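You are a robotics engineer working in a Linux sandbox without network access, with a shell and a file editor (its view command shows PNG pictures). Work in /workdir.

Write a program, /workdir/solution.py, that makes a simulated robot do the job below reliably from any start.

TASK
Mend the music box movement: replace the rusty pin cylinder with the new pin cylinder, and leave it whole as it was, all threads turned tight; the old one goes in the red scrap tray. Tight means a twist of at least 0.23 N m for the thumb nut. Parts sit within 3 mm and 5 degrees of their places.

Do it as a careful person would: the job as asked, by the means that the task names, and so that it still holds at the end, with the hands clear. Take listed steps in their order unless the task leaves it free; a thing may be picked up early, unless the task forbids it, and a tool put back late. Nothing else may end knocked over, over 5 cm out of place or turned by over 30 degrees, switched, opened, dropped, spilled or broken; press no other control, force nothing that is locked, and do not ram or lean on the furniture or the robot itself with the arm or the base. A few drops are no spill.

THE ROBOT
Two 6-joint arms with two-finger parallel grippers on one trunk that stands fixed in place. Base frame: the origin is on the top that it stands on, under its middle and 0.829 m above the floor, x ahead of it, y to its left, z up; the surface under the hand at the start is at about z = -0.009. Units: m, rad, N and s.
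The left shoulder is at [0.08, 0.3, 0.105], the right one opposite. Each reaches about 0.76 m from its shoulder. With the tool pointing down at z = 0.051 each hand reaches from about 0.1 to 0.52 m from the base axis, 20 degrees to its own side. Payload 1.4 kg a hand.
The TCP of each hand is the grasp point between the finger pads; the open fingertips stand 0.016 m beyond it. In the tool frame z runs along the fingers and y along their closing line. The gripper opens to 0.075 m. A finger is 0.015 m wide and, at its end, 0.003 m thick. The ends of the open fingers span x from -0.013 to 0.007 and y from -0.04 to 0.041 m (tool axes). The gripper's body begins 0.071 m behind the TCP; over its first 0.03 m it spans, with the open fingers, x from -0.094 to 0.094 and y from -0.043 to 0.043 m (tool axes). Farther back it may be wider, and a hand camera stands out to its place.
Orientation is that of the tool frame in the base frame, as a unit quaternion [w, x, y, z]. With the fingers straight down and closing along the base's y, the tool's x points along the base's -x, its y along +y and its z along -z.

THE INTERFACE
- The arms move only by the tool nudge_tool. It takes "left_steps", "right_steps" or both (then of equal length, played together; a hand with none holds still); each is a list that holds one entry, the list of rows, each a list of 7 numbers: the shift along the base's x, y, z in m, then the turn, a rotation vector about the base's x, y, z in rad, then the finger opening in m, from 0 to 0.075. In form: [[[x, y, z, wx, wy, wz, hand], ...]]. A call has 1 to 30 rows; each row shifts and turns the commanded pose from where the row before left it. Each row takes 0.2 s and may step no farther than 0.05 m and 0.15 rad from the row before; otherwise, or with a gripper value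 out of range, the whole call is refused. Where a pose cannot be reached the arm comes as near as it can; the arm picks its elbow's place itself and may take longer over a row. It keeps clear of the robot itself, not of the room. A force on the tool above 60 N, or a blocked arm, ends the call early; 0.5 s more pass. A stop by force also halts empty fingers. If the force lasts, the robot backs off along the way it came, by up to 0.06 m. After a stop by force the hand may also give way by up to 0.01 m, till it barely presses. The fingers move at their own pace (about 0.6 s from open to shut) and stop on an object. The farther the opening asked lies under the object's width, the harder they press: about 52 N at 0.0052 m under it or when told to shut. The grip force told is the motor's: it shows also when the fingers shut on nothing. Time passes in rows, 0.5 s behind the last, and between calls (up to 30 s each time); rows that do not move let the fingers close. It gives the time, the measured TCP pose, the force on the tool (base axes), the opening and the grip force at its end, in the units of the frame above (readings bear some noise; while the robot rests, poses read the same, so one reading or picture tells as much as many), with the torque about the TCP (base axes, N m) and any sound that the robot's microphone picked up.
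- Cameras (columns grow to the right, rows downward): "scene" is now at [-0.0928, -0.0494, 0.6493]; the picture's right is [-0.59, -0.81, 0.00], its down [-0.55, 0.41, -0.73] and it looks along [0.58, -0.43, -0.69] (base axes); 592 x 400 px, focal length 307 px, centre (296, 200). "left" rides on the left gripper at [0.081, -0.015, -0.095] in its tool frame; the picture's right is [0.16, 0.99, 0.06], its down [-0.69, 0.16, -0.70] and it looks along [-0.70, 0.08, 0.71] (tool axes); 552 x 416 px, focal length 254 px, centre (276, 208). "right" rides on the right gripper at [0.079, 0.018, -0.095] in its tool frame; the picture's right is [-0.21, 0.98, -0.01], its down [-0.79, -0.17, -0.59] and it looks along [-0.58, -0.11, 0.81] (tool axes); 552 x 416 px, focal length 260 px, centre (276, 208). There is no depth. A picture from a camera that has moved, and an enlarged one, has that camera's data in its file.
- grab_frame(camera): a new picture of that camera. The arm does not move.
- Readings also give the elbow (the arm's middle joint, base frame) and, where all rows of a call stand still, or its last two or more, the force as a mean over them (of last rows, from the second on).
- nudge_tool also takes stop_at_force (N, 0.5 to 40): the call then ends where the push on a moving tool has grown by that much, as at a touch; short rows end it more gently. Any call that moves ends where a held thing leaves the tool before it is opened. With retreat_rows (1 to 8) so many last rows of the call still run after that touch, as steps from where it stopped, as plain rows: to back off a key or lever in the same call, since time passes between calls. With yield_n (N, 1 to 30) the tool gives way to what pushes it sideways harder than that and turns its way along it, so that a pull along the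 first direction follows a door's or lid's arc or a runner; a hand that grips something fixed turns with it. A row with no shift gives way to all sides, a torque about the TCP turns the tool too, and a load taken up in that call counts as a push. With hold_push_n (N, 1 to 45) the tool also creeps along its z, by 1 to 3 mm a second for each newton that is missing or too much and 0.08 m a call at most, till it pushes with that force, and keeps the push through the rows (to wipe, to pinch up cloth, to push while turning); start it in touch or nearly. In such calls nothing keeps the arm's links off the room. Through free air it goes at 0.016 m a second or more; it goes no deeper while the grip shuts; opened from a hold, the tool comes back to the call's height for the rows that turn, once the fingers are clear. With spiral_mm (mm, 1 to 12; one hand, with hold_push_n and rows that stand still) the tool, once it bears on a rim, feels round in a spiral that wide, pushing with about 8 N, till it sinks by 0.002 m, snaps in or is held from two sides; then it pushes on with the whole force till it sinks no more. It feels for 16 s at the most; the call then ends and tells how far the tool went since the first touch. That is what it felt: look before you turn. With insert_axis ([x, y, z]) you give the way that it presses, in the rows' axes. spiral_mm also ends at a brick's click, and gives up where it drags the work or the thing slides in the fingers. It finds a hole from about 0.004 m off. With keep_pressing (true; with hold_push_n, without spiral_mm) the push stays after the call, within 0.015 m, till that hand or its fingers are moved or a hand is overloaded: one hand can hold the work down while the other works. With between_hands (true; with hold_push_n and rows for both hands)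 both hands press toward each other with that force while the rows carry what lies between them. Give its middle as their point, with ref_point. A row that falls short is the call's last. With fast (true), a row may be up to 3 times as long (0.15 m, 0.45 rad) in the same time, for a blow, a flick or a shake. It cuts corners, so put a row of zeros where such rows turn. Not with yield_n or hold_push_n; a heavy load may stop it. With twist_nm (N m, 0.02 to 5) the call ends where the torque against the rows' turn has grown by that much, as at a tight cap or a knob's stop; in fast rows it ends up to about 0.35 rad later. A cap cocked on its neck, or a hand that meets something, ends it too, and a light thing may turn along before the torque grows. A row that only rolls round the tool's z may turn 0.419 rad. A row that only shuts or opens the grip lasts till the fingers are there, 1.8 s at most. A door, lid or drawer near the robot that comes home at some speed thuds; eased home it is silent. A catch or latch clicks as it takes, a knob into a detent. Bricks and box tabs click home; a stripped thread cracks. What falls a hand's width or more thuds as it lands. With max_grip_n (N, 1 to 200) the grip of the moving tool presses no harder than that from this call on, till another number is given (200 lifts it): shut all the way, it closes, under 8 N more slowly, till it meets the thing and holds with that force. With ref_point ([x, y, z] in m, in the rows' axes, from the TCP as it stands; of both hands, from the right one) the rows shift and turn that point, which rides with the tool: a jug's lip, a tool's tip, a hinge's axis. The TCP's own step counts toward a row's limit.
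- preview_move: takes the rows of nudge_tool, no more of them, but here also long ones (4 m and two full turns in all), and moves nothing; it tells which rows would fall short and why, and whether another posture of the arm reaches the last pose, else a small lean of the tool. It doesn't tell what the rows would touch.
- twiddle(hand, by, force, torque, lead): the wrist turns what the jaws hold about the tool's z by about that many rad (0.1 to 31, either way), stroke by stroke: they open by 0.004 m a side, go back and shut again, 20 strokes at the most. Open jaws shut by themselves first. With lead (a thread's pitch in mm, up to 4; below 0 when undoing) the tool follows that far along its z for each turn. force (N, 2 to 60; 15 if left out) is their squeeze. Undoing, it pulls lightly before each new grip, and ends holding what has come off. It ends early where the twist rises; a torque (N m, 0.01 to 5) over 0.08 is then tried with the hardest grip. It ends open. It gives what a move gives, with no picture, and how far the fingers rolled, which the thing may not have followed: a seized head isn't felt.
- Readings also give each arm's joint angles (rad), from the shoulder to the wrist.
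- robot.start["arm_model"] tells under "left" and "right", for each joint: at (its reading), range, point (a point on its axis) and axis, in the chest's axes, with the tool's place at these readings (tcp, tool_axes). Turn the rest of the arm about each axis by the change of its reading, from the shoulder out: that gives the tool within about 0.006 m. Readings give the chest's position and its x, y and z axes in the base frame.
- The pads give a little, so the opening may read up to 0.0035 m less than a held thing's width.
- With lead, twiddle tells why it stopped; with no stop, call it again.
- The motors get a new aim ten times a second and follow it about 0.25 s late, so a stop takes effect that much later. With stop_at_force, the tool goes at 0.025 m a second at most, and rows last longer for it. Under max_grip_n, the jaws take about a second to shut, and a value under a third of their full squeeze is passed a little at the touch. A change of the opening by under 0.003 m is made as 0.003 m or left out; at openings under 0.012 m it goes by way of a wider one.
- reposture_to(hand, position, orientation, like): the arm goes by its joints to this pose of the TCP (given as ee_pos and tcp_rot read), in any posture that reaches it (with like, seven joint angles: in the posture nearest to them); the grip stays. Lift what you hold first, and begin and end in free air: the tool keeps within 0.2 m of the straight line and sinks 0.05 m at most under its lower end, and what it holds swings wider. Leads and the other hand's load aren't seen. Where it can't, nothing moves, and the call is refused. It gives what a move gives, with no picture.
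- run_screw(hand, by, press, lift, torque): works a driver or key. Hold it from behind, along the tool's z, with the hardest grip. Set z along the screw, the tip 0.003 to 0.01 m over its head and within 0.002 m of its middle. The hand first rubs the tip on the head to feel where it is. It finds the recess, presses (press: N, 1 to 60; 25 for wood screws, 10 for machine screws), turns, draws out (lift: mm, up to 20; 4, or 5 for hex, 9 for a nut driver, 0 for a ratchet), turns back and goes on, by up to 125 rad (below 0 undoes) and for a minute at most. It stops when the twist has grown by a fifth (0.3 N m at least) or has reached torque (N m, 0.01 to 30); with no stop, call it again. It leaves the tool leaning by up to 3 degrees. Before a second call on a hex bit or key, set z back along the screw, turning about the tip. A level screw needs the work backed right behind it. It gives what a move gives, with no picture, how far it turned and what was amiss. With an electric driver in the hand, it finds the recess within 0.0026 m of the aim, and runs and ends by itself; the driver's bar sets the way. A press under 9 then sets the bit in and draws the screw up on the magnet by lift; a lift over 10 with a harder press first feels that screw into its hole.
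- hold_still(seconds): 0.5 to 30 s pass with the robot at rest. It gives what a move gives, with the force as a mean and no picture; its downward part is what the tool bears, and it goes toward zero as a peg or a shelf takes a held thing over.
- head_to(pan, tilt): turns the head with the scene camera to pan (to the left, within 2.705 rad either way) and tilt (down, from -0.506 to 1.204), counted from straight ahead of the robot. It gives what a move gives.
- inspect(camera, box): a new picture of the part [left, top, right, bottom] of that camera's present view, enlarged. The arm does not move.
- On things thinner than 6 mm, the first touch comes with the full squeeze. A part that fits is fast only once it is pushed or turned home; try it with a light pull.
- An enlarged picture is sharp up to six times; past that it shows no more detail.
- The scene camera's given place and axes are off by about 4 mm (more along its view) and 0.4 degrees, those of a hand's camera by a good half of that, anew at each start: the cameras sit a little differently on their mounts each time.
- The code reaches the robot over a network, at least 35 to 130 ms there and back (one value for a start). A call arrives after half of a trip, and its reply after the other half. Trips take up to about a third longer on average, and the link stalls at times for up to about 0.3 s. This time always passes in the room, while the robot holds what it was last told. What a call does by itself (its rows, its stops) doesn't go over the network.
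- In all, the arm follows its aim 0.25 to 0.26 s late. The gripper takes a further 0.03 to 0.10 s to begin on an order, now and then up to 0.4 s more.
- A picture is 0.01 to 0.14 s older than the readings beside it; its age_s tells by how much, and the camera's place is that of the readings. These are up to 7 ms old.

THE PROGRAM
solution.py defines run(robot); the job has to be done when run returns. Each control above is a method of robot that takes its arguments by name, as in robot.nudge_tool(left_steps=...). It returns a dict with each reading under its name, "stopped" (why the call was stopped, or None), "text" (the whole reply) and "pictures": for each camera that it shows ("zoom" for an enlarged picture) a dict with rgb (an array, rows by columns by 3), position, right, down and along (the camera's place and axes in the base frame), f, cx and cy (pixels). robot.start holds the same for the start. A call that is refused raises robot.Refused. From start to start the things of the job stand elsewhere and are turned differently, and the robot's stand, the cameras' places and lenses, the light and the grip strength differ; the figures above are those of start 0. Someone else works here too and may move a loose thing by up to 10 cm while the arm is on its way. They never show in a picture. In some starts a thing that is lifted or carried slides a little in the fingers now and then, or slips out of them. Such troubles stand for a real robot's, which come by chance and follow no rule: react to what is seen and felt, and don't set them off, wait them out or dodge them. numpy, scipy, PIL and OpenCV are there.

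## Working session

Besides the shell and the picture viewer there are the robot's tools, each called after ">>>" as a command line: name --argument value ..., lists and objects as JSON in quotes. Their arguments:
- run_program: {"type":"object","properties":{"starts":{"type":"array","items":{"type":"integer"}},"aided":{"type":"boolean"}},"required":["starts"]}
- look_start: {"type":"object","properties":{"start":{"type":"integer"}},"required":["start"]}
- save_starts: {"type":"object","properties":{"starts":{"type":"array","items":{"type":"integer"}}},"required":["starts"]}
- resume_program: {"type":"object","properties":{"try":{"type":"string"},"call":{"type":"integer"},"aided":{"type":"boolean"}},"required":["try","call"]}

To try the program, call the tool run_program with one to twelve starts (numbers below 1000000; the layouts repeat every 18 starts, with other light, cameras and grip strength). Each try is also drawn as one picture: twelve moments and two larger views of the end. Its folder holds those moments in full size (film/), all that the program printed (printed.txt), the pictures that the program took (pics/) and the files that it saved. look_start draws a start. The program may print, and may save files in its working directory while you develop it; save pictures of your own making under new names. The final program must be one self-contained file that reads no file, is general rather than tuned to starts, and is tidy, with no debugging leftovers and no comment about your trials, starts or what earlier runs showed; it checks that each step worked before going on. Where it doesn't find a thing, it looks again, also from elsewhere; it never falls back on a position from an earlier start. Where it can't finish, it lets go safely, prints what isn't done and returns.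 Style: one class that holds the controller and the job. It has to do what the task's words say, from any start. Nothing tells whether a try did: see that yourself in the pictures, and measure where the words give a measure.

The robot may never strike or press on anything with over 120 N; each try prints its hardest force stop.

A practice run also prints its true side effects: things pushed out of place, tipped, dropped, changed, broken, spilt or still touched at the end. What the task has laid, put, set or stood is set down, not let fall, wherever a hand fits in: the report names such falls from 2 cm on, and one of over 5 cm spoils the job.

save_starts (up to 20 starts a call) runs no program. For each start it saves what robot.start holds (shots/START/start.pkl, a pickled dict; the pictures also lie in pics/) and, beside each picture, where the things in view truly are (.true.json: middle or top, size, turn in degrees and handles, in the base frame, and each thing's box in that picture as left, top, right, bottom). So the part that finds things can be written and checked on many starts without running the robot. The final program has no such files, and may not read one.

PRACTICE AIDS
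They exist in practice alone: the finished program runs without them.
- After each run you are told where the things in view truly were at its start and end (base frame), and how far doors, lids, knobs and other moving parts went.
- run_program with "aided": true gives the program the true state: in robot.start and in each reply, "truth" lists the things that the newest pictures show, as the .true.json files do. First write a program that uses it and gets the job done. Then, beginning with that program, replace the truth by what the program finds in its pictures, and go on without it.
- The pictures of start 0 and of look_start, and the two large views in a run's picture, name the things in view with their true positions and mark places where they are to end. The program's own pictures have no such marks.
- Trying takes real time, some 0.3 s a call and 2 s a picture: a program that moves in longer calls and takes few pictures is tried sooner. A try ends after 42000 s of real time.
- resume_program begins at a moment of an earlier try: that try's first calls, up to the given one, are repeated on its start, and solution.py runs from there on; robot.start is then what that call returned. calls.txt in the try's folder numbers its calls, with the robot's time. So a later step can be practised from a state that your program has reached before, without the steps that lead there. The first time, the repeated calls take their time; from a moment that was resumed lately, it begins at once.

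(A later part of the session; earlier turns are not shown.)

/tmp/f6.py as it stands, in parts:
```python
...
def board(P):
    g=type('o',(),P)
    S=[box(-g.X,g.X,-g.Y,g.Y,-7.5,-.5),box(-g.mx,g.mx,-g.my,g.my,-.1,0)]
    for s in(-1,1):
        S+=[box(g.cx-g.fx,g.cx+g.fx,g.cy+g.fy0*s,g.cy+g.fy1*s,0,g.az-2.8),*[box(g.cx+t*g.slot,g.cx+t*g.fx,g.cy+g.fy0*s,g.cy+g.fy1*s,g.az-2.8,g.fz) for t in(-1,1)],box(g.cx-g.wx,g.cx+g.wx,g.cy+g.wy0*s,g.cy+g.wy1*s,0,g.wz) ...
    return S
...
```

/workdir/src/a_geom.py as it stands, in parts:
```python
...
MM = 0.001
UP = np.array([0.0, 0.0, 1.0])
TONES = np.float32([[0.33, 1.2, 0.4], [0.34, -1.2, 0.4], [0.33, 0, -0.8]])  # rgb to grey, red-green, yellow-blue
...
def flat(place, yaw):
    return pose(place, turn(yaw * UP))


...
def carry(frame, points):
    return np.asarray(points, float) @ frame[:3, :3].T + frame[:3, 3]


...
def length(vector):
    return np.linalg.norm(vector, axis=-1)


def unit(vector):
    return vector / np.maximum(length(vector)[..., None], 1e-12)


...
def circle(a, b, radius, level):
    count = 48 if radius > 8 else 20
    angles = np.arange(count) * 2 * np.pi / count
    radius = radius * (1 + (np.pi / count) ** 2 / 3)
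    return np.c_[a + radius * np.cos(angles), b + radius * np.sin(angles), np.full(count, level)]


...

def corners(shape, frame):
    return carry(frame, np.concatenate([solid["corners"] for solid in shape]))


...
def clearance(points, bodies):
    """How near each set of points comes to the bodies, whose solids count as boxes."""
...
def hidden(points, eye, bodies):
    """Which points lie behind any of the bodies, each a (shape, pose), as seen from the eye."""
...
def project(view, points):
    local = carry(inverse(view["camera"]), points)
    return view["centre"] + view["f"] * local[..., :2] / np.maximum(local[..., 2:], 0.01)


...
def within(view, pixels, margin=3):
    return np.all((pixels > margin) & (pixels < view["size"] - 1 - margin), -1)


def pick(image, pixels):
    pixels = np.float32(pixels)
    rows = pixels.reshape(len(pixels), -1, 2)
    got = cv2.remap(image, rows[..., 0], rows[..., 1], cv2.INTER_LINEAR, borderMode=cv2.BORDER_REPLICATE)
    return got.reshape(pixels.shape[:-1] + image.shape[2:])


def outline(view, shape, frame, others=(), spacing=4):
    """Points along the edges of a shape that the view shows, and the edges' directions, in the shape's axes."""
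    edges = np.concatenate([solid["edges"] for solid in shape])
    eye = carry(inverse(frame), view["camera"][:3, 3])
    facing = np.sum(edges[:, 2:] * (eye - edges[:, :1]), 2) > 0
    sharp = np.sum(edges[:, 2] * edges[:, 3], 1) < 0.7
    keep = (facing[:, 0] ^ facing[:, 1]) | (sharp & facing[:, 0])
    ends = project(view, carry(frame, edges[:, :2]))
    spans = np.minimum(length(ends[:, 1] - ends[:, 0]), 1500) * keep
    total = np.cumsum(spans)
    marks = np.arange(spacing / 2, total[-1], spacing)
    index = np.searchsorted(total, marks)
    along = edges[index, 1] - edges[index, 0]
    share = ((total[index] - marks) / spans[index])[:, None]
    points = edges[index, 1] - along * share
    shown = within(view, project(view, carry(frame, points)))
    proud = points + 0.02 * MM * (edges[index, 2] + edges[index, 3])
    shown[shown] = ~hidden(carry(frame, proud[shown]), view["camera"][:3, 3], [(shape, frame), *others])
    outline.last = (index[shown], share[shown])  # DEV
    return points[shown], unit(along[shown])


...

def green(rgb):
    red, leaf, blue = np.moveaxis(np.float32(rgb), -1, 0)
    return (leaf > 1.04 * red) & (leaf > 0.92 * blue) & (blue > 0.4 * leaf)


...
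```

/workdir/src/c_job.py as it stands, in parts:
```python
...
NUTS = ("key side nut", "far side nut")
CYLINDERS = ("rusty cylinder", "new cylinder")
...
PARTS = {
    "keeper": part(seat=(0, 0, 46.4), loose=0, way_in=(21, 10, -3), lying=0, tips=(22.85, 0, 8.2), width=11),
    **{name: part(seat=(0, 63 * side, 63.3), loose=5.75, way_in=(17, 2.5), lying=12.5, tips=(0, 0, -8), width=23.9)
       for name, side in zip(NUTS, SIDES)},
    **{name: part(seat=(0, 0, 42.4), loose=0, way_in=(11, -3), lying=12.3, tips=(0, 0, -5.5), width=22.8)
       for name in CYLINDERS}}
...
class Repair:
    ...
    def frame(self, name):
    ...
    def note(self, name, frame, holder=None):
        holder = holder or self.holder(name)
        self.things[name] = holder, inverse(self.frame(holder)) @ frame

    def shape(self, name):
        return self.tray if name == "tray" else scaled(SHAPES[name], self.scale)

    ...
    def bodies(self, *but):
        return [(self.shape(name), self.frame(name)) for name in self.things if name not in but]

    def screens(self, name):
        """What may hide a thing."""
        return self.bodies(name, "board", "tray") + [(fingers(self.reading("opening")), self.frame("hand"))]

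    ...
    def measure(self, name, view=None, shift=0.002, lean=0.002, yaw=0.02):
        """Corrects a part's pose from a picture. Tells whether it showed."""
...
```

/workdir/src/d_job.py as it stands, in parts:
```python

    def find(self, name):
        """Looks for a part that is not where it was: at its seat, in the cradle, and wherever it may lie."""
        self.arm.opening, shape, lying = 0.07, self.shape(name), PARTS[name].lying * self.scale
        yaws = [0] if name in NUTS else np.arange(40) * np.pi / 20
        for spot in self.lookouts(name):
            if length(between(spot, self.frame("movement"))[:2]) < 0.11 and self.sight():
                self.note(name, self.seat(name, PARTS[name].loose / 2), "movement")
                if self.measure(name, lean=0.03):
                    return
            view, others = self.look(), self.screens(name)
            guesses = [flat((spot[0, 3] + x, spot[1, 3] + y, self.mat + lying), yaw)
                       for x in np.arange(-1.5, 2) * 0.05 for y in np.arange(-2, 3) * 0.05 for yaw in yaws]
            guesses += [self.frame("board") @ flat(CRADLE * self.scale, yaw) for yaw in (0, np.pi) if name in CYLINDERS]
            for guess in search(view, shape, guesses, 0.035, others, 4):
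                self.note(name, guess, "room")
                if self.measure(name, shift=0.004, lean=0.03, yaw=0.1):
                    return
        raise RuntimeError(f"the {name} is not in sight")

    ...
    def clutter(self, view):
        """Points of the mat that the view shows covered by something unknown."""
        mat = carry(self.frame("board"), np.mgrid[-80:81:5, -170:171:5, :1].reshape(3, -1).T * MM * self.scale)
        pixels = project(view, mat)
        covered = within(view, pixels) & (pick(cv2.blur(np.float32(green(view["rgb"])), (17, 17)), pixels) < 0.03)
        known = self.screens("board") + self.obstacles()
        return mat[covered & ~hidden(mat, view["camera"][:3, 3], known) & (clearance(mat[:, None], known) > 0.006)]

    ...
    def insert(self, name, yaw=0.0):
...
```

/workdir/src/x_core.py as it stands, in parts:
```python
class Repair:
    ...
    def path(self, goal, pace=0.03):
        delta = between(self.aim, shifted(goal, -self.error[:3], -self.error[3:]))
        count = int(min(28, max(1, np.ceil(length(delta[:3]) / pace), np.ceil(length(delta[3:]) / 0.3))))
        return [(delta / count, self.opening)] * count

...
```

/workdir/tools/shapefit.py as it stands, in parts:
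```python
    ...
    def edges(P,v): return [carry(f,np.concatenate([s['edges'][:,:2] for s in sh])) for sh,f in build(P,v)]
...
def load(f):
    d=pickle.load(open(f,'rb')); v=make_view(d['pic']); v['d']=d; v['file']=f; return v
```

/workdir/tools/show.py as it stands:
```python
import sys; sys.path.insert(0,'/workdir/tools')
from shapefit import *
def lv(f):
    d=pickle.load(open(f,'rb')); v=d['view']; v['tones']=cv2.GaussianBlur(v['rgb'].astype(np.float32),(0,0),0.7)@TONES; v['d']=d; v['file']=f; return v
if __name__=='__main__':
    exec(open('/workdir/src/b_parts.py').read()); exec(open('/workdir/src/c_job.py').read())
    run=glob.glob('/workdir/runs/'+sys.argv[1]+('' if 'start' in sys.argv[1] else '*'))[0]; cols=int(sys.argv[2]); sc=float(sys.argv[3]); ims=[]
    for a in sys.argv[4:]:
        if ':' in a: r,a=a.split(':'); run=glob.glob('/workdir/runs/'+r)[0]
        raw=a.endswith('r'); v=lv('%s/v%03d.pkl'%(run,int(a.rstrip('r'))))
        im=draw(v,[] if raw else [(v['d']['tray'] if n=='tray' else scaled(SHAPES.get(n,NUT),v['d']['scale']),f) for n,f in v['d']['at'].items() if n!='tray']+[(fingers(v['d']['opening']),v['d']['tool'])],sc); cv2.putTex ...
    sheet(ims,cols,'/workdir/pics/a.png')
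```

```bash
cd /workdir && ./lg 022_start11 | grep -n -B8 -A22 "slipped" | cut -c1-260 | sed -n '1,50p'
```

```text
63-TROUBLE Traceback (most recent call last):
64- File "solution.py" line 973 in lift
65- self.glide(PARTS[name].way_in[0] - PARTS[name].loose + 0.002)
66- ~~~~~~~~~~^^^^^^^^^^^^^^^^^^^^^^^^^^^^^^^^^^^^^^^^^^^^^^^^^^^
67- File "solution.py" line 582 in glide
68- self.play(np.add(rows self.quiver(1.0 len(rows) - 1)) fast=True)
69- ~~~~~~~~~^^^^^^^^^^^^^^^^^^^^^^^^^^^^^^^^^^^^^^^^^^^^^^^^^^^^^^^^^^
70- File "solution.py" line 535 in play
71: raise LookupError(f"the {name} slipped out of the fingers")
72:LookupError: the key side nut slipped out of the fingers
73-
74- #57 r=[-11.3 -6.4 23.5] [-1.8 3.6 -0.1] n3 op70 -> t103 [365.8 -152.9 117.3] [-1.9 -1.3 28] F [-1 -2 -2] Mz 0.01 op 69.9 0 
75-#58 movement [-3.9 -0.4 2.1] [0.2 -0.1 0.8] S0.70 hand [-30.1 54 111.6]
76-#59 key side [0.4 0 1.4] [0.3 0.4 0] S0.80 hand [0.7 1.7 47]
77-merits key side nut {'right': np.float64(6.0) 'left': 0}
78- #60 r=[-3 0 -7] [2.6 -3.8 -114.1] n9 op37 -> t106 [365.1 -151.7 107.7] [-2 -1 -85.6] F [5 2 2] Mz 0.06 op 36.9 0 
79-#61 movement [-0.2 -0.3 -1.9] [-0.2 0.2 -0.2] S0.78 hand [59.3 5.6 104.6]
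80-key side [0 -0.5 0.6] [0 0 0] S0.83 hand [-0.9 -2.1 39]
81- #62 r=[-0.4 0.5 -30.3] [-0.3 0.1 -0.4] n13 op37 -> t110 [363.8 -152.2 77.7] [-1.9 -0.9 -86.4] F [-3 0 -1] Mz -0.02 op 36.9 0 
82-settle [-0.8 0.2 -0.7] [-0.1 0.1 0.1]
83-#63 key side [0.3 -0.5 -0.4] [0 0 0] S0.76 hand [-0.7 -0.6 9.7]
84- #64 max_g=40 r=[-0.4 -0.5 -0.3] [-4.1 7.6 229] n13 op0 -> t114 [366 -150.4 78.7] [-1.5 -1.2 140.6] F [3 2 2] Mz -0.32 op 22.0 29 
85- #65 r=[0 0 0] [4.1 -7.6 -229] n11 op37 -> t117 [365.1 -151.4 76.3] [-2.1 -0.4 -85.7] F [4 2 0] Mz 0.07 op 37.2 0 
86-#66 key side [0.6 -0.4 0.4] [0 0 0] S0.76 hand [-1.4 -1.5 7.9]
87- #67 r=[0.9 -0.2 -0.2] [0 0.1 0.3] n12 op37 -> t120 [364.6 -152.3 76.1] [-2.1 -0.7 -86.2] F [0 1 0] Mz 0.0 op 37.2 0 
88-settle [-0.7 -0.5 0.9] [0.1 0 0.1]
89-#68 key side [-0.6 0.6 0] [0 0 0] S0.78 hand [0 -1.4 7.9]
90- #69 max_g=40 r=[-1 0 0.9] [-3.8 7.8 229] n13 op0 -> t124 [368.3 -152.2 77.4] [-1.7 -1.3 140.2] F [3 2 0] Mz -0.29 op 22.0 28 
91- #70 r=[0 0 0] [3.8 -7.8 -229] n11 op37 -> t127 [363.9 -151.2 77.4] [-2.1 -0.7 -85.4] F [5 1 1] Mz 0.05 op 37.2 0 
92-#71 key side [0.3 -0.1 -0.1] [0 0 0] S0.77 hand [-1.7 -0.6 8.8]
93- #72 max_g=40 r=[-0.4 -1.2 0.3] [-3.8 7.8 229] n13 op0 -> t131 [367.2 -151.2 78.6] [-1.5 -1.5 140.7] F [3 3 1] Mz -0.33 op 22.0 29 
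94- #73 r=[0 0 0] [3.8 -7.8 -229] n11 op37 -> t134 [364.1 -152.9 78.3] [-2.1 -0.7 -85.7] F [3 1 0] Mz 0.08 op 37.2 0 
```

```bash
cd /workdir && ./lg 022_start11 | sed -n '10,62p' | grep -v settle | cut -c1-150 | sed 's/ -> t[0-9]*/ ->/; s/max_g=//' | grep -vE "op37 ->"; ./lg 022_start11 | sed -n '95,230p' | grep -E "op0|=====" | sed 's/.*n\([0-9]*\) op0.*F/n\1/' | tr '\n' ';' | sed 's/ op [0-9.]*//g'
```

```text
#11 calib [0.1 1 1.5] 0.79
#12 movement [8.2 -3.7 2.7] [-1.2 -1.4 1.8] S0.61 hand [-21.5 -20 110.3]
TRUE new p [389 -275 14] y-177 t4; beari [381 -91 57] y-95 t0; thumb [378 -29 59] y129 t0; thumb [366 -151 58] y-95 t0; rusty [372 -90 44] y-95 t0;
===== 0 take_off key side nut after call 12
merits key side nut {'right': np.float64(6.0) 'left': 0}
#14 movement [1.3 -2.2 -3.2] [-0.4 0.2 -0.3] S0.77 hand [54.7 9.1 101.4]
key side [0 -0.3 -0.3] [0 0 0] S0.83 hand [-4.1 0.1 39.9]
#17 key side [-0.8 1 -0.2] [0 0 0] S0.74 hand [0.8 0 8.2]
 #18 200 r=[0 0 -18] [0 0 0] n4 op0 -> [366.2 -151 70.3] [-1.5 -1.1 -86] F [4 1 11] Mz 0.02 op 21.7 53 
 #19 r=[0 0 0] [-0.6 1.6 45.8] n8 op0 -> [366.5 -150.8 70] [-0.4 -1.8 -41.7] F [-3 -1 6] Mz -0.15 op 21.7 53 
#21 key side [0.6 -0.5 0.2] [0 0 0] S0.78 hand [-1.3 0.3 8.1]
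 #22 40 r=[0.2 -0.9 0.8] [-3.2 7.8 229] n13 op0 -> [369.5 -149.2 74.3] [-1.4 -1.3 142.1] F [2 1 1] Mz -0.05 op 22.0 32 
#24 key side [0 0.1 0.6] [0 0 0] S0.76 hand [1.2 -1.2 7]
#27 key side [-0.8 0.7 -0.1] [0 0 0] S0.77 hand [0.6 -0.3 8.3]
 #28 40 r=[-0.2 0.4 0.7] [-4 7.7 229] n13 op0 -> [368.9 -148.6 75.6] [-1.6 -1.3 142.5] F [2 2 2] Mz -0.04 op 22.0 32 
#30 key side [1 -0.8 0.9] [0 0 0] S0.76 hand [-1.6 -0.8 8.4]
 #31 40 r=[-0.5 -1.2 0.6] [-4 7.7 229] n13 op0 -> [369.3 -148.9 76] [-1.5 -1.2 142.4] F [2 1 3] Mz -0.09 op 21.7 32 
#33 key side [-0.3 -0.1 0.4] [0 0 0] S0.76 hand [-1 -0.5 8.9]
 #34 40 r=[-0.4 -0.7 0.2] [-4 7.7 229] n13 op0 -> [369.5 -149.3 76.8] [-1.6 -1.4 142.6] F [3 2 2] Mz -0.09 op 22.0 32 
#36 key side [-0.2 -0.2 0.7] [0 0 0] S0.77 hand [-0.1 0.5 7.6]
 #37 40 r=[0.3 0 1.1] [-4 7.7 229] n13 op0 -> [368.3 -148.3 75.7] [-1.4 -1.2 142.5] F [-1 0 1] Mz -0.09 op 21.7 32 
#39 key side [0.4 0.1 0.6] [0 0 0] S0.77 hand [0 -0.3 8]
 #40 40 r=[-0.2 0 0.9] [-4 7.7 229] n13 op0 -> [368.7 -148.6 77.9] [-1.4 -1.2 142.5] F [4 3 2] Mz -0.05 op 22.0 32 
#42 key side [-0.4 -0.1 0.5] [0 0 0] S0.76 hand [-0.6 -0.6 8.8]
 #43 40 r=[-0.5 -0.4 0.3] [-4 7.7 229] n13 op0 -> [369 -149 78.6] [-1.5 -1.5 142.3] F [2 3 2] Mz -0.07 op 21.7 32 
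#45 key side [0.1 0.3 0.6] [0 0 0] S0.76 hand [0.3 -0.5 8.3]
 #46 40 r=[-0.4 0.2 0.7] [-4 7.7 229] n13 op0 -> [368 -149.1 79.3] [-1.1 -1.4 142.3] F [-1 0 0] Mz -0.07 op 22.0 32 
#48 key side [0.1 -0.3 0.6] [0 0 0] S0.79 hand [-0.6 0.5 8.2]
 #49 40 r=[0.3 -0.4 0.7] [-4 7.7 229] n13 op0 -> [368.3 -148.4 79.7] [-1.2 -1.5 142.9] F [5 4 2] Mz -0.05 op 22.0 32 
#51 key side [-0.4 0.4 0.5] [0 0 0] S0.77 hand [0.3 -0.5 8.8]
 #52 40 r=[-0.4 0.2 0.3] [-4 7.7 229] n13 op0 -> [368.2 -148.7 80.1] [-1.6 -1.4 142.8] F [4 4 2] Mz -0.04 op 21.7 32 
#54 key side [-0.1 -0.7 0.2] [0 0 0] S0.79 hand [-0.4 0.8 7.5]
 #55 40 r=[0 0 0] [-2 3.9 114.5] n8 op0 -> [379 -145.7 79.1] [-0.1 -4.6 28] F [1 -1 -2] Mz 0.02 op 0.0 41 stopped in row 8 (right hand): th
 #56 r=[0 0 13.2] [0 0 0] n9 op0 -> [379 -146.6 89.7] [-0.3 -4.4 27.8] F [-2 -1 -2] Mz 0.0 op 0.0 41 
n8 [-1 0 0] Mz -0.22 27 ;n9 [-2 -1 -2] Mz -0.02 28 ;n7 [5 4 2] Mz 0.03 28 ;n5 [2 0 2] Mz 0.06 28 ;n6 [0 0 3] Mz 0.0 28 ;n1 [0 0 6] Mz -0.07 28 ;===== 1 take_off far side nut after call 88;n4 [5 2 10] Mz 0.0 53 ;n8 [-6 -5 3] Mz -0.09 53 ;n13 [4 5 4] Mz -0.08 32 ;n13 [2 3 2] Mz -0.06 32 ;n13 [0 1 -1] Mz -0.09 32 ;n13 [5 5 2] Mz -0.08 32 ;n13 [1 2 1] Mz -0.09 32 ;n13 [1 3 2] Mz -0.08 31 ;n13 [3 4 1] Mz -0.11 32 ;n13 [2 4 1] Mz -0.07 31 ;n13 [4 6 2] Mz -0.04 32 ;n13 [3 3 2] Mz -0.05 32 ;n8 [-5 -3 -2] Mz -0.05 32 ;n9 [-4 -3 -3] Mz -0.04 32 ;n8 [5 2 1] Mz 0.08 32 ;n6 [1 -1 1] Mz -0.04 32 ;n6 [2 0 2] Mz -0.02 32 ;n1 [2 1 7] Mz -0.04 32 ;===== 2 take_off keeper after call 150;n1 [-5 -2 0] Mz 0.0 33 ;n14 [-4 -2 -2] Mz -0.03 33 ;n6 [-1 -1 -2] Mz 0.07 33 ;n5 [-2 -1 0] Mz -0.06 33 ;n6 [0 1 1] Mz -0.05 32 ;===== 3 scrap rusty cylinder after call 169;n1 [-1 -1 -1] Mz 0.0 32 ;n9 [0 1 -1] Mz 0.0 31 ;
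```

```bash
cd /workdir && ./lg 022_start11 | grep -E "^ #55 " | cut -c90-700; ./lg 022_start11 | sed -n '95,115p' | cut -c1-200 | grep -E "op0|key"; python3 tools/show.py 022_start11 3 1 54r 58r 63r 71r; for s in 0 4; do ./lg 022_start$s | grep -E "op0.*Mz" | grep -E " (229|-229|-4|114)[.0-9]*\] n" | sed 's/.*Mz \([-0-9.]*\).*/\1/' | tr '\n' ' '; echo; done
```

```text
[1 -1 -2] Mz 0.02 op 0.0 41 stopped in row 8 (right hand): the held thing left the tool; RESET 
#74 key side [0.1 -0.3 0.2] [0 0 0] S0.77 hand [0 -0.3 9.4]
 #75 max_g=40 r=[0 0 0] [-1.9 3.9 114.5] n8 op0 -> t137 [363.8 -152.6 79.5] [-1.4 -1.4 26.2] F [-1 0 0] Mz -0.22 op 22.0 27 
 #76 r=[0 0 13.2] [0 0 0] n9 op0 -> t139 [362.2 -154.7 88.1] [-2.1 -0.3 28.1] F [-2 -1 -2] Mz -0.02 op 22.0 28 
#78 key side [-0.9 0.7 1.1] [0.1 -0.5 0] S0.78 hand [-0.8 0.1 9]
parking key side nut [-72 90] gap 12.9 0
 #79 r=[-109.8 66.6 25.1] [0.6 -1.7 -30.8] n7 op0 -> t143 [254.5 -88.5 116.7] [-2 -1.1 -2.3] F [5 4 2] Mz 0.03 op 22.0 28 
#80 key side [-0.3 0.1 0.5] [-0.3 0.3 0] S0.71 hand [-0.5 0.1 8.5]
parking key side nut [-72 90] gap 12.9 5
 #82 r=[-1 0.1 -77.6] [0.8 -0.7 0] n5 op0 -> t147 [253.1 -85.1 44.9] [-0.7 -2.5 -2.4] F [2 0 2] Mz 0.06 op 22.0 28 
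#83 key side [0.3 0 -0.4] [-0.1 -0.2 0] S0.76 hand [-0.7 0.1 8.9]
 #84 r=[0.3 0.5 -21.7] [0.1 0.1 -0.1] n6 op0 -> t149 [254.2 -85 23.8] [-0.5 -2.6 -2.6] F [0 0 3] Mz 0.0 op 22.0 28 
 #85 r=[0 0 -4] [0 0 0] n1 op0 -> t150 [254.1 -84.8 23.6] [-0.5 -2.6 -2.6] F [0 0 6] Mz -0.07 op 22.0 28 
#88 key side [-0.1 -0.5 1.2] [0.1 0.7 0] S0.84 hand [-2 1.7 33.1]
-0.09 -0.01 -0.03 -0.09 -0.08 -0.12 -0.04 -0.02 -0.06 -0.05 -0.04 -0.1 -0.09 -0.07 -0.1 -0.07 -0.08 -0.1 -0.02 -0.01 -0.07 0.1 0.07 0.06 0.07 0.01 0.11 0.08 0.06 0.08 0.14 -0.28 0.22 0.2 0.26 0.33 0.38 0.41 0.47 0.48 0.51 0.06 0.11 0.05 0.05 0.07 0.08 0.08 0.07 0.03 0.14 -0.18 0.19 0.3 0.42 0.43 0.53 
-0.05 -0.1 -0.07 -0.1 -0.07 -0.04 -0.09 0.02 -0.01 -0.04 -0.06 -0.01 -0.07 -0.06 -0.06 -0.09 -0.07 -0.08 -0.01 -0.04 -0.02 -0.03 0.06 0.25 0.35 0.37 0.44 0.5 
```

View /workdir/pics/a.png

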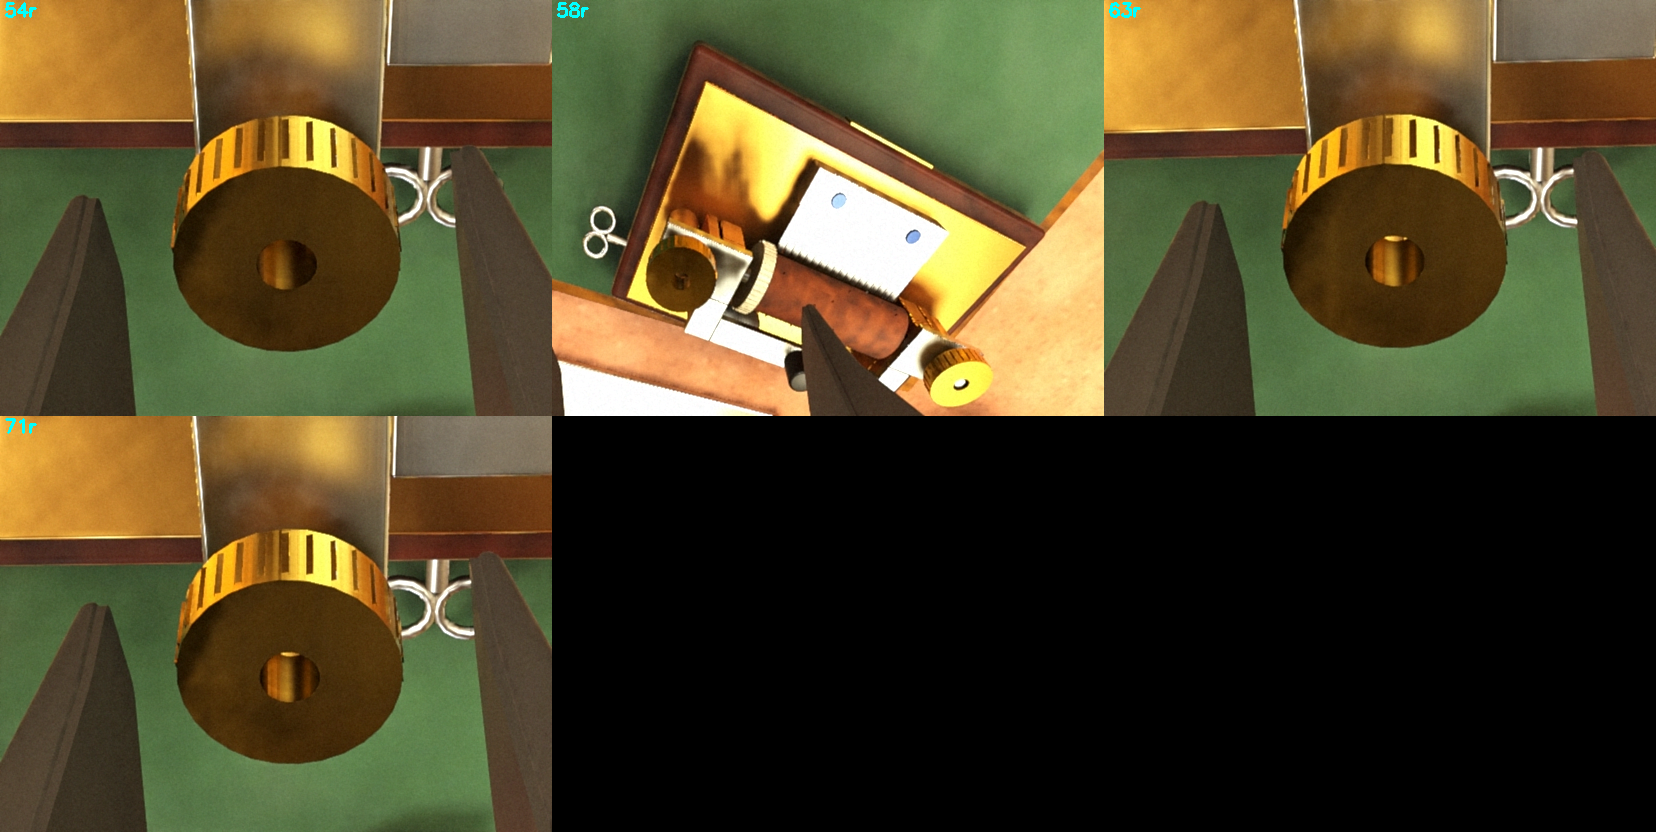

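```bash
cd /workdir && ./lg 022_start11 | awk '/===== 4/,0' | grep -vE "File|~~|raise|self\.|^$|TROUB|return" | head -34 | cut -c1-140
```

```text
===== 4 put_in new cylinder after call 188
 #189 r=[90.3 -0.4 -1.4] [-0.2 0.2 -0.4] n6 op70 -> t323 [365.1 -292.2 117.9] [-1.6 -0.7 4.3] F [-4 0 -2] Mz 0.0 op 70.3 0 
#190 new cyli [1.6 -7.6 -1.6] [0.4 0 -0.2] S0.21 hand [-4.4 -9.6 93.4]
LookupError: the new cylinder is not where it was
 #191 r=[0 0.3 0.4] [0 0 0] n3 op70 -> t324 [365.2 -292.7 118.2] [-1.6 -0.9 4.1] F [-3 0 -2] Mz -0.01 op 70.3 0 
#192 #193 new cyli [0.5 3.1 0.2] [-0.1 0 -0.7] S0.43 hand [60 31.5 101.2]
#194 new cyli [0.5 10.8 1] [0 0 -0.7] S0.41 hand [60.3 27.9 100.4]
#195 new cyli [-0.2 10 1.4] [0 0 -0.7] S0.42 hand [60 34.1 100]
#196 new cyli [0 -2.3 -0.1] [0 0 -0.7] S0.42 hand [59.9 31.6 101.6]
 #197 r=[-77 4.4 0] [0 0 1.7] n5 op70 -> t329 [292.8 -290.2 117.5] [-1.5 -0.2 5.4] F [3 -1 1] Mz -0.01 op 70.3 0 
#198 #199 new cyli [1.9 4.4 0.1] [-0.3 0 6.3] S0.22 hand [62.4 33.2 101.7]
#200 new cyli [4.2 -10.3 0.4] [0.1 0 6.5] S0.26 hand [60.7 12.9 101.3]
#201 new cyli [-5.9 3.8 0.6] [0.1 0 -0.4] S0.53 hand [67.1 61.6 101.2]
 #202 r=[-70.2 56.7 -0.3] [-0.1 0.5 20.6] n6 op70 -> t335 [223.4 -231.9 117.3] [-0.8 -1 26.1] F [3 0 1] Mz 0.02 op 70.3 0 
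#203 new cyli [9.2 -7.7 1.2] [0.1 0 0.2] S0.25 hand [-4.8 -11.1 99.3]
LookupError: the new cylinder is not where it was
 #204 r=[25 11.4 -0.2] [0.4 -0.5 0] n3 op70 -> t336 [242.5 -222.5 115.7] [-1.1 -0.5 26.2] F [-2 -2 -2] Mz 0.0 op 70.3 0 
#205 #206 new cyli [-0.3 11.3 -0.6] [-0.3 0.1 -0.2] S0.22 hand [-20 -96.9 99.6]
#207 new cyli [-2.1 4.2 -0.6] [0 0 7.6] S0.34 hand [-34.6 -50.1 99.6]
#208 new cyli [-2.8 -0.9 -1.3] [0.4 -0.2 -5.5] S0.22 hand [-19.1 -93.5 100.3]
#209 new cyli [5 8.8 0] [-0.1 0 -2.1] S0.27 hand [46.7 -81.5 99.8]
 #210 r=[46.8 -67.4 0.1] [0.3 -0.4 -20.6] n5 op70 -> t342 [290.1 -288.3 117.7] [-1.4 -0.9 6.1] F [-4 0 -2] Mz -0.02 op 70.3 0 
#211 #212 new cyli [2.9 -1.9 -0.2] [0 0 8.3] S0.56 hand [59.4 121.6 100.7]
 #213 r=[-71.1 117.3 0.2] [-0.9 1.4 36.1] n7 op70 -> t347 [222.8 -171.3 118.4] [-1 -0.6 41.5] F [0 -1 -1] Mz -0.03 op 70.3 0 
#214 new cyli [-3.8 -4.6 -0.4] [0.1 0 0.4] S0.23 hand [2.2 -1 102.7]
LookupError: the new cylinder is not where it was
 #215 r=[2.3 2.1 -0.2] [0.7 -0.7 0] n3 op70 -> t349 [223.2 -170.5 118] [-0.9 -0.8 41.5] F [0 0 0] Mz 0.03 op 70.3 0 
#216 #217 new cyli [1.4 5.9 -2.1] [-0.6 0.1 4.9] S0.28 hand [10.2 -147.3 103.4]
#218 new cyli [0.7 3.5 -1.4] [-0.3 0 5.1] S0.30 hand [12.7 -149.3 102.8]
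#219 new cyli [1.3 0.9 -0.9] [-0.3 0.1 5.1] S0.27 hand [11.1 -146.9 102.2]
#220 new cyli [0.4 -1 -0.2] [-0.3 0 5.1] S0.28 hand [13.2 -148.3 101.5]
 #221 r=[69.6 -118.2 0] [0.7 -0.5 -36.1] n7 op70 -> t355 [288.7 -286.8 118.7] [-1 -1.3 6.1] F [-5 0 -3] Mz 0.06 op 70.3 0 
#222 #223 new cyli [-2 -7.4 2.2] [0.4 0 -0.3] S0.36 hand [61.6 7.8 99.3]
#224 new cyli [2.1 -7.8 4.6] [0.1 0 -0.5] S0.35 hand [61.8 9.1 97]
```

```bash
cd /workdir && ./lg 022_start4 | awk '/===== 0/,/===== 1/' | grep -E "^ #" | tail -9 | cut -c1-120
python3 - <<'EOF'
s=open('/workdir/src/a_geom.py').read()
s=s.replace('''def green(rgb):''','''def standing_out(view, shape, middle, yaws, known, count=4):
    """Level poses round the middle at which something of this shape stands out from its ground, the best first."""
    step, reach = 0.002, 90
    cells = np.moveaxis(np.mgrid[-reach:reach + 1, -reach:reach + 1, :1], 0, -1)[:, :, 0] * step + middle
    points = cells + shape[0]["corners"].mean(0) * UP
    pixels = project(view, points)
    top = pick(view["rgb"], pixels)
    ground = cv2.medianBlur(top, 41) @ TONES
    odd = np.minimum(length(top @ TONES - ground) / (0.3 * ground[..., 0] + 12), 1)
    odd *= within(view, pixels) & ~hidden(points.reshape(-1, 3), view["camera"][:3, 3], known).reshape(odd.shape)
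    scores = []
    for yaw in yaws:
        plan = np.zeros((91, 91))
        for solid in shape:
            rim = np.int32(np.round(carry(flat(0, yaw), solid["corners"])[:, 1::-1] / step) + 45)
            cv2.fillConvexPoly(plan, cv2.convexHull(rim), 1)
        ring = cv2.dilate(plan, np.ones((9, 9))) - cv2.dilate(plan, np.ones((3, 3)))
        scores.append(cv2.filter2D(odd, -1, plan / plan.sum() - 0.7 * ring / ring.sum()))
    best, found = np.max(scores, 0), []
    while len(found) < count and best.max() > 0.4:
        column, row = cv2.minMaxLoc(best)[3]
        standing_out.scores = ([] if not found else standing_out.scores) + [round(float(best.max()), 2)]; standing_out.maps = top, odd  # DEV
        found.append(flat(cells[row, column], yaws[np.argmax([score[row, column] for score in scores])]))
        cv2.circle(best, (column, row), 14, 0, -1)
    return found


def green(rgb):''')
open('/workdir/src/a_geom.py','w').write(s)
EOF
cat > tools/off.py <<'EOF'
import sys,glob,pickle,json,time; sys.path.insert(0,'/workdir/tools')
from show import *
exec(''.join(open('/workdir/src/%s.py'%n).read() for n in ('b_parts','c_job','d_job')))
np.set_printoptions(precision=1,suppress=True,linewidth=200)
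class Off(Repair):
    quiet=False
    def __init__(self,run,n):
        run=glob.glob('/workdir/runs/'+run)[0]; self.v=lv('%s/v%03d.pkl'%(run,n))
        with open(run+'/states.pkl','rb') as f:
            while True:
                k,st=pickle.load(f)
                if k==n: break
        self.__dict__.update(st); self.reply={self.arm.side+'_opening':self.v['d']['opening'],'chest position':[0,0,.105]}
    def log(self,*a):
        if not self.quiet: print(*a)
    def look(self,*a,**k): return self.v
    def true(self,key): return [t for t in self.truth if key in t['name'] and 'centre' in t]
EOF
cat > /tmp/t.py <<'EOF'
exec(open('/workdir/tools/off.py').read())
ims=[]
for n in (192,198,205,211,216):
  for name in ('new cylinder','rusty cylinder','keeper',NUTS[1]):
    j=Off('022_start11',n); j.quiet=True; v=j.v; was=j.frame(name)[:3,3] if name!='new cylinder' else np.array([.385,-.272,0])
    if name!='new cylinder': del j.things['new cylinder']
    t=time.time(); G=standing_out(v,j.shape(name),np.r_[j.frame('hand')[:2,3],j.mat+PARTS[name].lying],[0] if name in NUTS else np.arange(48)*np.pi/24,j.screens(name))
    o=[]
    for g,sc in zip(G,standing_out.scores):
        r=''
        for e in (0,np.pi)[:1+(name in CYLINDERS)]:
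            j.note(name,g@flat(0,e),'room'); L=[]; j.log=lambda *a:L.append(a[3]); j.measure(name,v,shift=.004,lean=.03,yaw=.1); r+=L[0][2:]
        o.append('d%d %.2f S%s'%(length(g[:2,3]-was[:2])*1000,sc,r))
    print(n,name[:5],o)
    if name=='new cylinder': top,odd=standing_out.maps; ims.append(np.vstack([top[...,::-1],np.repeat(np.uint8(odd*255)[...,None],3,2)]))
cv2.imwrite('/workdir/pics/a.png',cv2.resize(np.hstack(ims),None,fx=1.6,fy=1.6))
EOF
python3 /tmp/t.py
```

```text
 #56 r=[0 0 0] [8.2 -0.9 -229] n11 op38 -> t102 [370.5 -171.7 82.1] [-0.6 -1.5 -88.1] F [6 2 1] Mz 0.03 op 37.6 0 
 #58 max_g=40 r=[0 0 0] [-4.1 0.5 114.5] n8 op0 -> t105 [371 -170.9 83.5] [0.3 -2.5 25.7] F [1 1 0] Mz -0.06 op 22.7 35 
 #59 r=[0 0 13.2] [0 0 0] n9 op0 -> t108 [369.7 -172.5 95.7] [-0.3 -1.9 26.2] F [-4 0 -2] Mz 0.0 op 22.7 35 
 #62 r=[-123.8 49.7 20.3] [0.6 -0.8 -15.9] n7 op0 -> t112 [247.6 -122.9 116.4] [-0.1 -2.2 10.6] F [1 0 -1] Mz 0.05 op 22
 #65 r=[1.5 -8.2 -75.9] [0.5 -0.1 0] n5 op0 -> t116 [247.7 -127.2 45.8] [0.6 -3.2 10.5] F [1 0 1] Mz 0.01 op 22.7 35 
 #67 r=[0.1 0.1 -21.6] [0 0.2 0] n6 op0 -> t118 [248.9 -127.9 25.4] [0.6 -3.3 10.3] F [0 0 4] Mz -0.04 op 22.7 35 
 #68 r=[0 0 -4] [0 0 0] n1 op0 -> t118 [249 -128 25.1] [0.6 -3.2 10.5] F [0 0 6] Mz -0.02 op 22.7 35 
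 #69 r=[0.9 1.5 9.2] [0.4 -0.5 0.2] n2 op38 -> t120 [248.9 -128.1 25.7] [0.6 -3.2 10.3] F [0 1 1] Mz -0.01 op 37.7 0 
 #70 r=[0 0 30] [0 0 0] n3 op38 -> t121 [246.9 -129.8 49.5] [0.1 -2.5 10.4] F [0 -1 -2] Mz -0.03 op 37.7 0 
192 new c ['d98 0.72 S.36.39', 'd78 0.70 S.40.46', 'd143 0.67 S.15.11', 'd112 0.66 S.31.32']
192 rusty ['d138 0.72 S.36.39', 'd38 0.70 S.40.46', 'd238 0.67 S.15.11', 'd222 0.66 S.31.32']
192 keepe ['d437 0.56 S.30', 'd322 0.53 S.20', 'd195 0.51 S.26', 'd245 0.50 S.16']
192 far s ['d309 0.71 S.43', 'd194 0.69 S.32', 'd144 0.67 S.24', 'd180 0.64 S.26']
198 new c ['d102 0.68 S.48.43', 'd75 0.64 S.40.27', 'd99 0.63 S.12.07', 'd142 0.59 S.15.15']
198 rusty ['d137 0.68 S.48.43', 'd125 0.64 S.40.27', 'd207 0.63 S.12.07', 'd119 0.57 S.36.24']
198 keepe ['d234 0.58 S.15', 'd219 0.53 S.24', 'd190 0.53 S.26', 'd114 0.51 S.28']
198 far s ['d4 0.75 S.80', 'd304 0.72 S.41', 'd184 0.66 S.42', 'd98 0.66 S.39']
205 new c ['d95 0.71 S.24.22', 'd110 0.57 S.30.29', 'd161 0.56 S.45.43', 'd90 0.55 S.46.39']
205 rusty ['d142 0.71 S.24.22', 'd133 0.57 S.30.29', 'd52 0.56 S.45.43', 'd145 0.54 S.22.24']
205 keepe ['d183 0.54 S.30', 'd9 0.51 S.34', 'd224 0.50 S.37', 'd42 0.49 S.14']
205 far s ['d1 0.74 S.73', 'd94 0.67 S.50', 'd144 0.62 S.26', 'd226 0.61 S.12']
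211 new c ['d102 0.69 S.41.47', 'd98 0.63 S.02.05', 'd74 0.61 S.26.22', 'd201 0.61 S.24.22']
211 rusty ['d136 0.69 S.41.47', 'd205 0.63 S.02.05', 'd124 0.61 S.26.22', 'd167 0.61 S.24.22']
211 keepe ['d114 0.56 S.33', 'd190 0.56 S.26', 'd38 0.53 S.21', 'd231 0.53 S.26']
211 far s ['d4 0.74 S.77', 'd184 0.72 S.48', 'd295 0.71 S.33', 'd91 0.67 S.44']
216 new c ['d245 0.65 S.36.30', 'd153 0.61 S.25.30', 'd257 0.57 S.32.14', 'd145 0.57 S.22.23']
216 rusty ['d246 0.65 S.36.30', 'd267 0.57 S.32.14', 'd45 0.57 S.23.20', 'd223 0.56 S.43.35']
216 keepe ['d45 0.56 S.39', 'd81 0.55 S.37', 'd279 0.52 S.37', 'd195 0.50 S.35']
216 far s ['d2 0.74 S.70', 'd151 0.66 S.21', 'd85 0.65 S.13', 'd125 0.61 S.25']
```

View /workdir/pics/a.png

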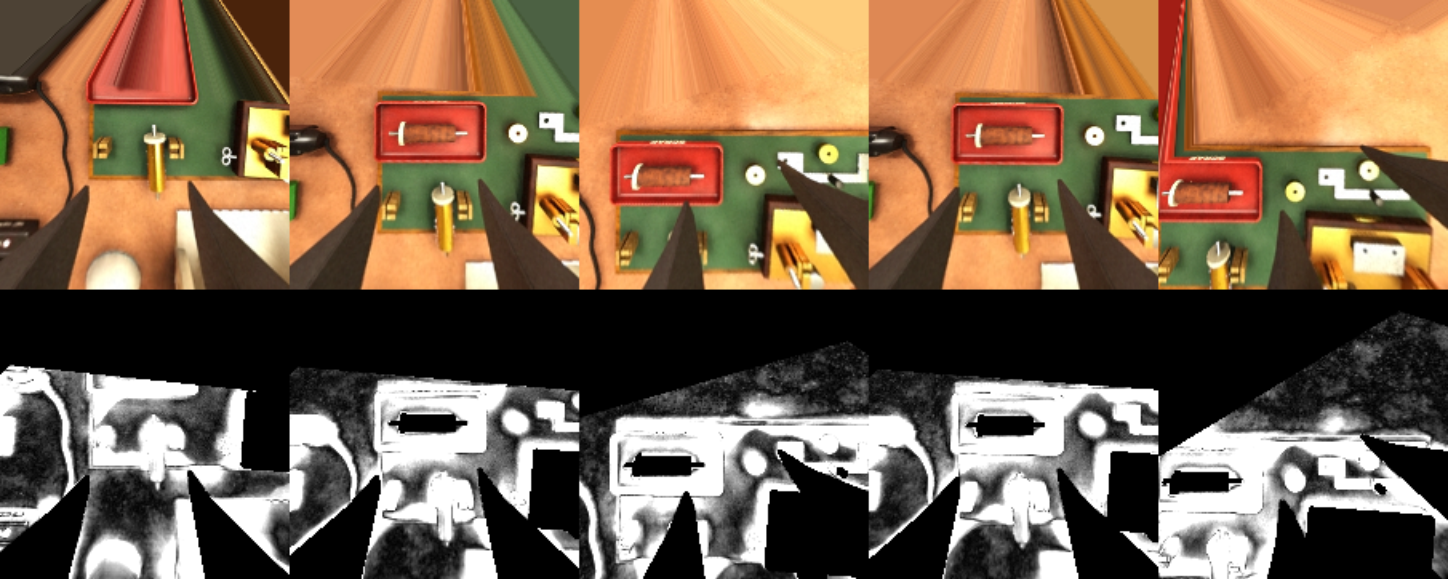

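```bash
cd /workdir && python3 - <<'EOF'
s=open('/workdir/src/a_geom.py').read()
a=s.index('def standing_out'); b=s.index('    scores = []\n    for yaw in yaws')
s=s[:a]+'''def standing_out(view, shape, middle, yaws, known, grounds, count=4):
    """Level poses round the middle at which something of this shape differs from the grounds, the best first.

    known: bodies to pass over. grounds: for each kind of ground, points that mostly show it.
    """
    step, reach = 0.002, 90
    cells = np.moveaxis(np.mgrid[-reach:reach + 1, -reach:reach + 1, :1], 0, -1)[:, :, 0] * step + middle
    points = cells + shape[0]["corners"].mean(0) * UP
    tints = np.log(np.float32(view["rgb"]) + 20) @ (TONES * np.float32([0.4, 1, 1]))
    odd = np.ones(cells.shape[:2])
    for ground in grounds:
        ground = ground[shown(view, ground, known)]
        if len(ground) > 5:
            tint = np.median(pick(tints, project(view, ground)), 0)
            odd = np.minimum(odd, np.maximum(length(pick(tints, project(view, points)) - tint) / 0.2 - 0.8, 0))
    odd[~shown(view, points.reshape(-1, 3), known).reshape(odd.shape)] = 0.25
    top = pick(view["rgb"], project(view, points))  # DEV
'''+s[b:]
s=s.replace('''def pick(image, pixels):''','''def shown(view, points, bodies):
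    """Which points lie in the picture, and not behind any of the bodies."""
    inside = within(view, project(view, points))
    inside[inside] = ~hidden(points[inside], view["camera"][:3, 3], bodies)
    return inside


def pick(image, pixels):''')
s=s.replace('''    shown = within(view, project(view, carry(frame, points)))
    proud = points + 0.02 * MM * (edges[index, 2] + edges[index, 3])
    shown[shown] = ~hidden(carry(frame, proud[shown]), view["camera"][:3, 3], [(shape, frame), *others])
    outline.last = (index[shown], share[shown])  # DEV
    return points[shown], unit(along[shown])''','''    proud = points + 0.02 * MM * (edges[index, 2] + edges[index, 3])
    keep = shown(view, carry(frame, proud), [(shape, frame), *others])
    outline.last = (index[keep], share[keep])  # DEV
    return points[keep], unit(along[keep])''')
s=s.replace('''def corners(shape, frame):''','''def lattice(x, y, step=0.005):
    """Level points within x and y of the origin."""
    return np.mgrid[-x:x + 1e-6:step, -y:y + 1e-6:step, :1].reshape(3, -1).T


def corners(shape, frame):''')
open('/workdir/src/a_geom.py','w').write(s)
s=open('/workdir/src/d_job.py').read()
s=s.replace('''    def find(self, name):''','''    def likely_places(self, name, view):
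        """Where the view shows something like this part lying on the mat, in the tray or beside the board."""
        beside = lattice(0.14, 0.24, 0.01)
        beside = beside[np.any(np.abs(beside) > (0.11, 0.2, 1), 1)]
        grounds = [carry(self.frame("board"), points) for points in (lattice(0.08, 0.17), beside)]
        if "tray" in self.things:
            grounds[0] = grounds[0][clearance(grounds[0][:, None], [(self.tray, self.frame("tray"))]) > 0.005]
            grounds.append(carry(self.frame("tray"), lattice(0.03, 0.06)))
        middle = np.r_[self.frame("hand")[:2, 3], self.mat + PARTS[name].lying * self.scale]
        yaws = [0] if name in NUTS else np.arange(48) * np.pi / 24
        known = self.screens(name) + [(self.shape("board")[2:], self.frame("board"))]
        return standing_out(view, self.shape(name), middle, yaws, known, grounds)

    def find(self, name):''')
s=s.replace("np.mgrid[-80:81:5, -170:171:5, :1].reshape(3, -1).T * MM * self.scale)","lattice(0.08, 0.17) * self.scale)")
open('/workdir/src/d_job.py','w').write(s)
s=open('/tmp/t.py').read()
import re
a=s.index('G=standing_out'); b=s.index('\n',a)
s=s[:a]+'G=j.likely_places(name,v)'+s[b:]
open('/tmp/t.py','w').write(s)
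EOF
python3 /tmp/t.py
```

```text
192 new c ['d2 0.83 S.60.44', 'd212 0.69 S.37.41', 'd107 0.68 S.29.31', 'd197 0.67 S.34.40']
192 rusty ['d110 0.83 S.60.44', 'd259 0.69 S.37.41', 'd218 0.68 S.29.31', 'd157 0.67 S.34.40']
192 keepe ['d322 0.57 S.20', 'd204 0.55 S.16', 'd235 0.51 S.29', 'd382 0.47 S.20']
192 far s ['d301 0.80 S.47', 'd164 0.69 S.22', 'd128 0.69 S.34', 'd104 0.69 S.24']
198 new c ['d2 0.74 S.61.44', 'd91 0.70 S.21.24', 'd207 0.65 S.30.27', 'd103 0.59 S.46.38']
198 rusty ['d108 0.74 S.61.44', 'd201 0.70 S.21.24', 'd159 0.65 S.30.27', 'd140 0.59 S.46.38']
198 keepe ['d229 0.56 S.29', 'd58 0.48 S.26', 'd194 0.47 S.22', 'd381 0.46 S.31']
198 far s ['d4 0.94 S.79', 'd43 0.77 S.29', 'd297 0.76 S.42', 'd125 0.73 S.48']
205 new c ['d106 0.54 S.46.40', 'd205 0.54 S.25.20', 'd163 0.52 S.25.22', 'd235 0.50 S.45.34']
205 rusty ['d3 0.79 S.68.54', 'd142 0.54 S.46.40', 'd180 0.54 S.25.20', 'd133 0.52 S.25.22']
205 keepe ['d4 0.51 S.65', 'd49 0.42 S.32', 'd110 0.41 S.29']
205 far s ['d1 0.94 S.72', 'd51 0.71 S.33', 'd100 0.66 S.44', 'd138 0.65 S.13']
211 new c ['d5 0.75 S.62.44', 'd86 0.66 S.22.21', 'd206 0.65 S.29.36', 'd106 0.61 S.35.20']
211 rusty ['d107 0.75 S.62.44', 'd196 0.66 S.22.21', 'd157 0.65 S.29.36', 'd141 0.61 S.35.20']
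211 keepe ['d230 0.57 S.22', 'd54 0.48 S.23', 'd202 0.46 S.22', 'd376 0.46 S.24']
211 far s ['d4 0.93 S.77', 'd43 0.73 S.25', 'd126 0.72 S.43', 'd169 0.70 S.29']
216 new c ['d6 0.60 S.35.48', 'd193 0.58 S.24.29', 'd163 0.54 S.15.22', 'd218 0.51 S.18.10']
216 rusty ['d3 0.79 S.65.53', 'd104 0.60 S.35.48', 'd176 0.58 S.24.29', 'd136 0.54 S.15.22']
216 keepe ['d1 0.68 S.65', 'd107 0.44 S.30', 'd201 0.42 S.27']
216 far s ['d2 0.94 S.70', 'd47 0.76 S.31', 'd156 0.63 S.24', 'd129 0.57 S.19']
```

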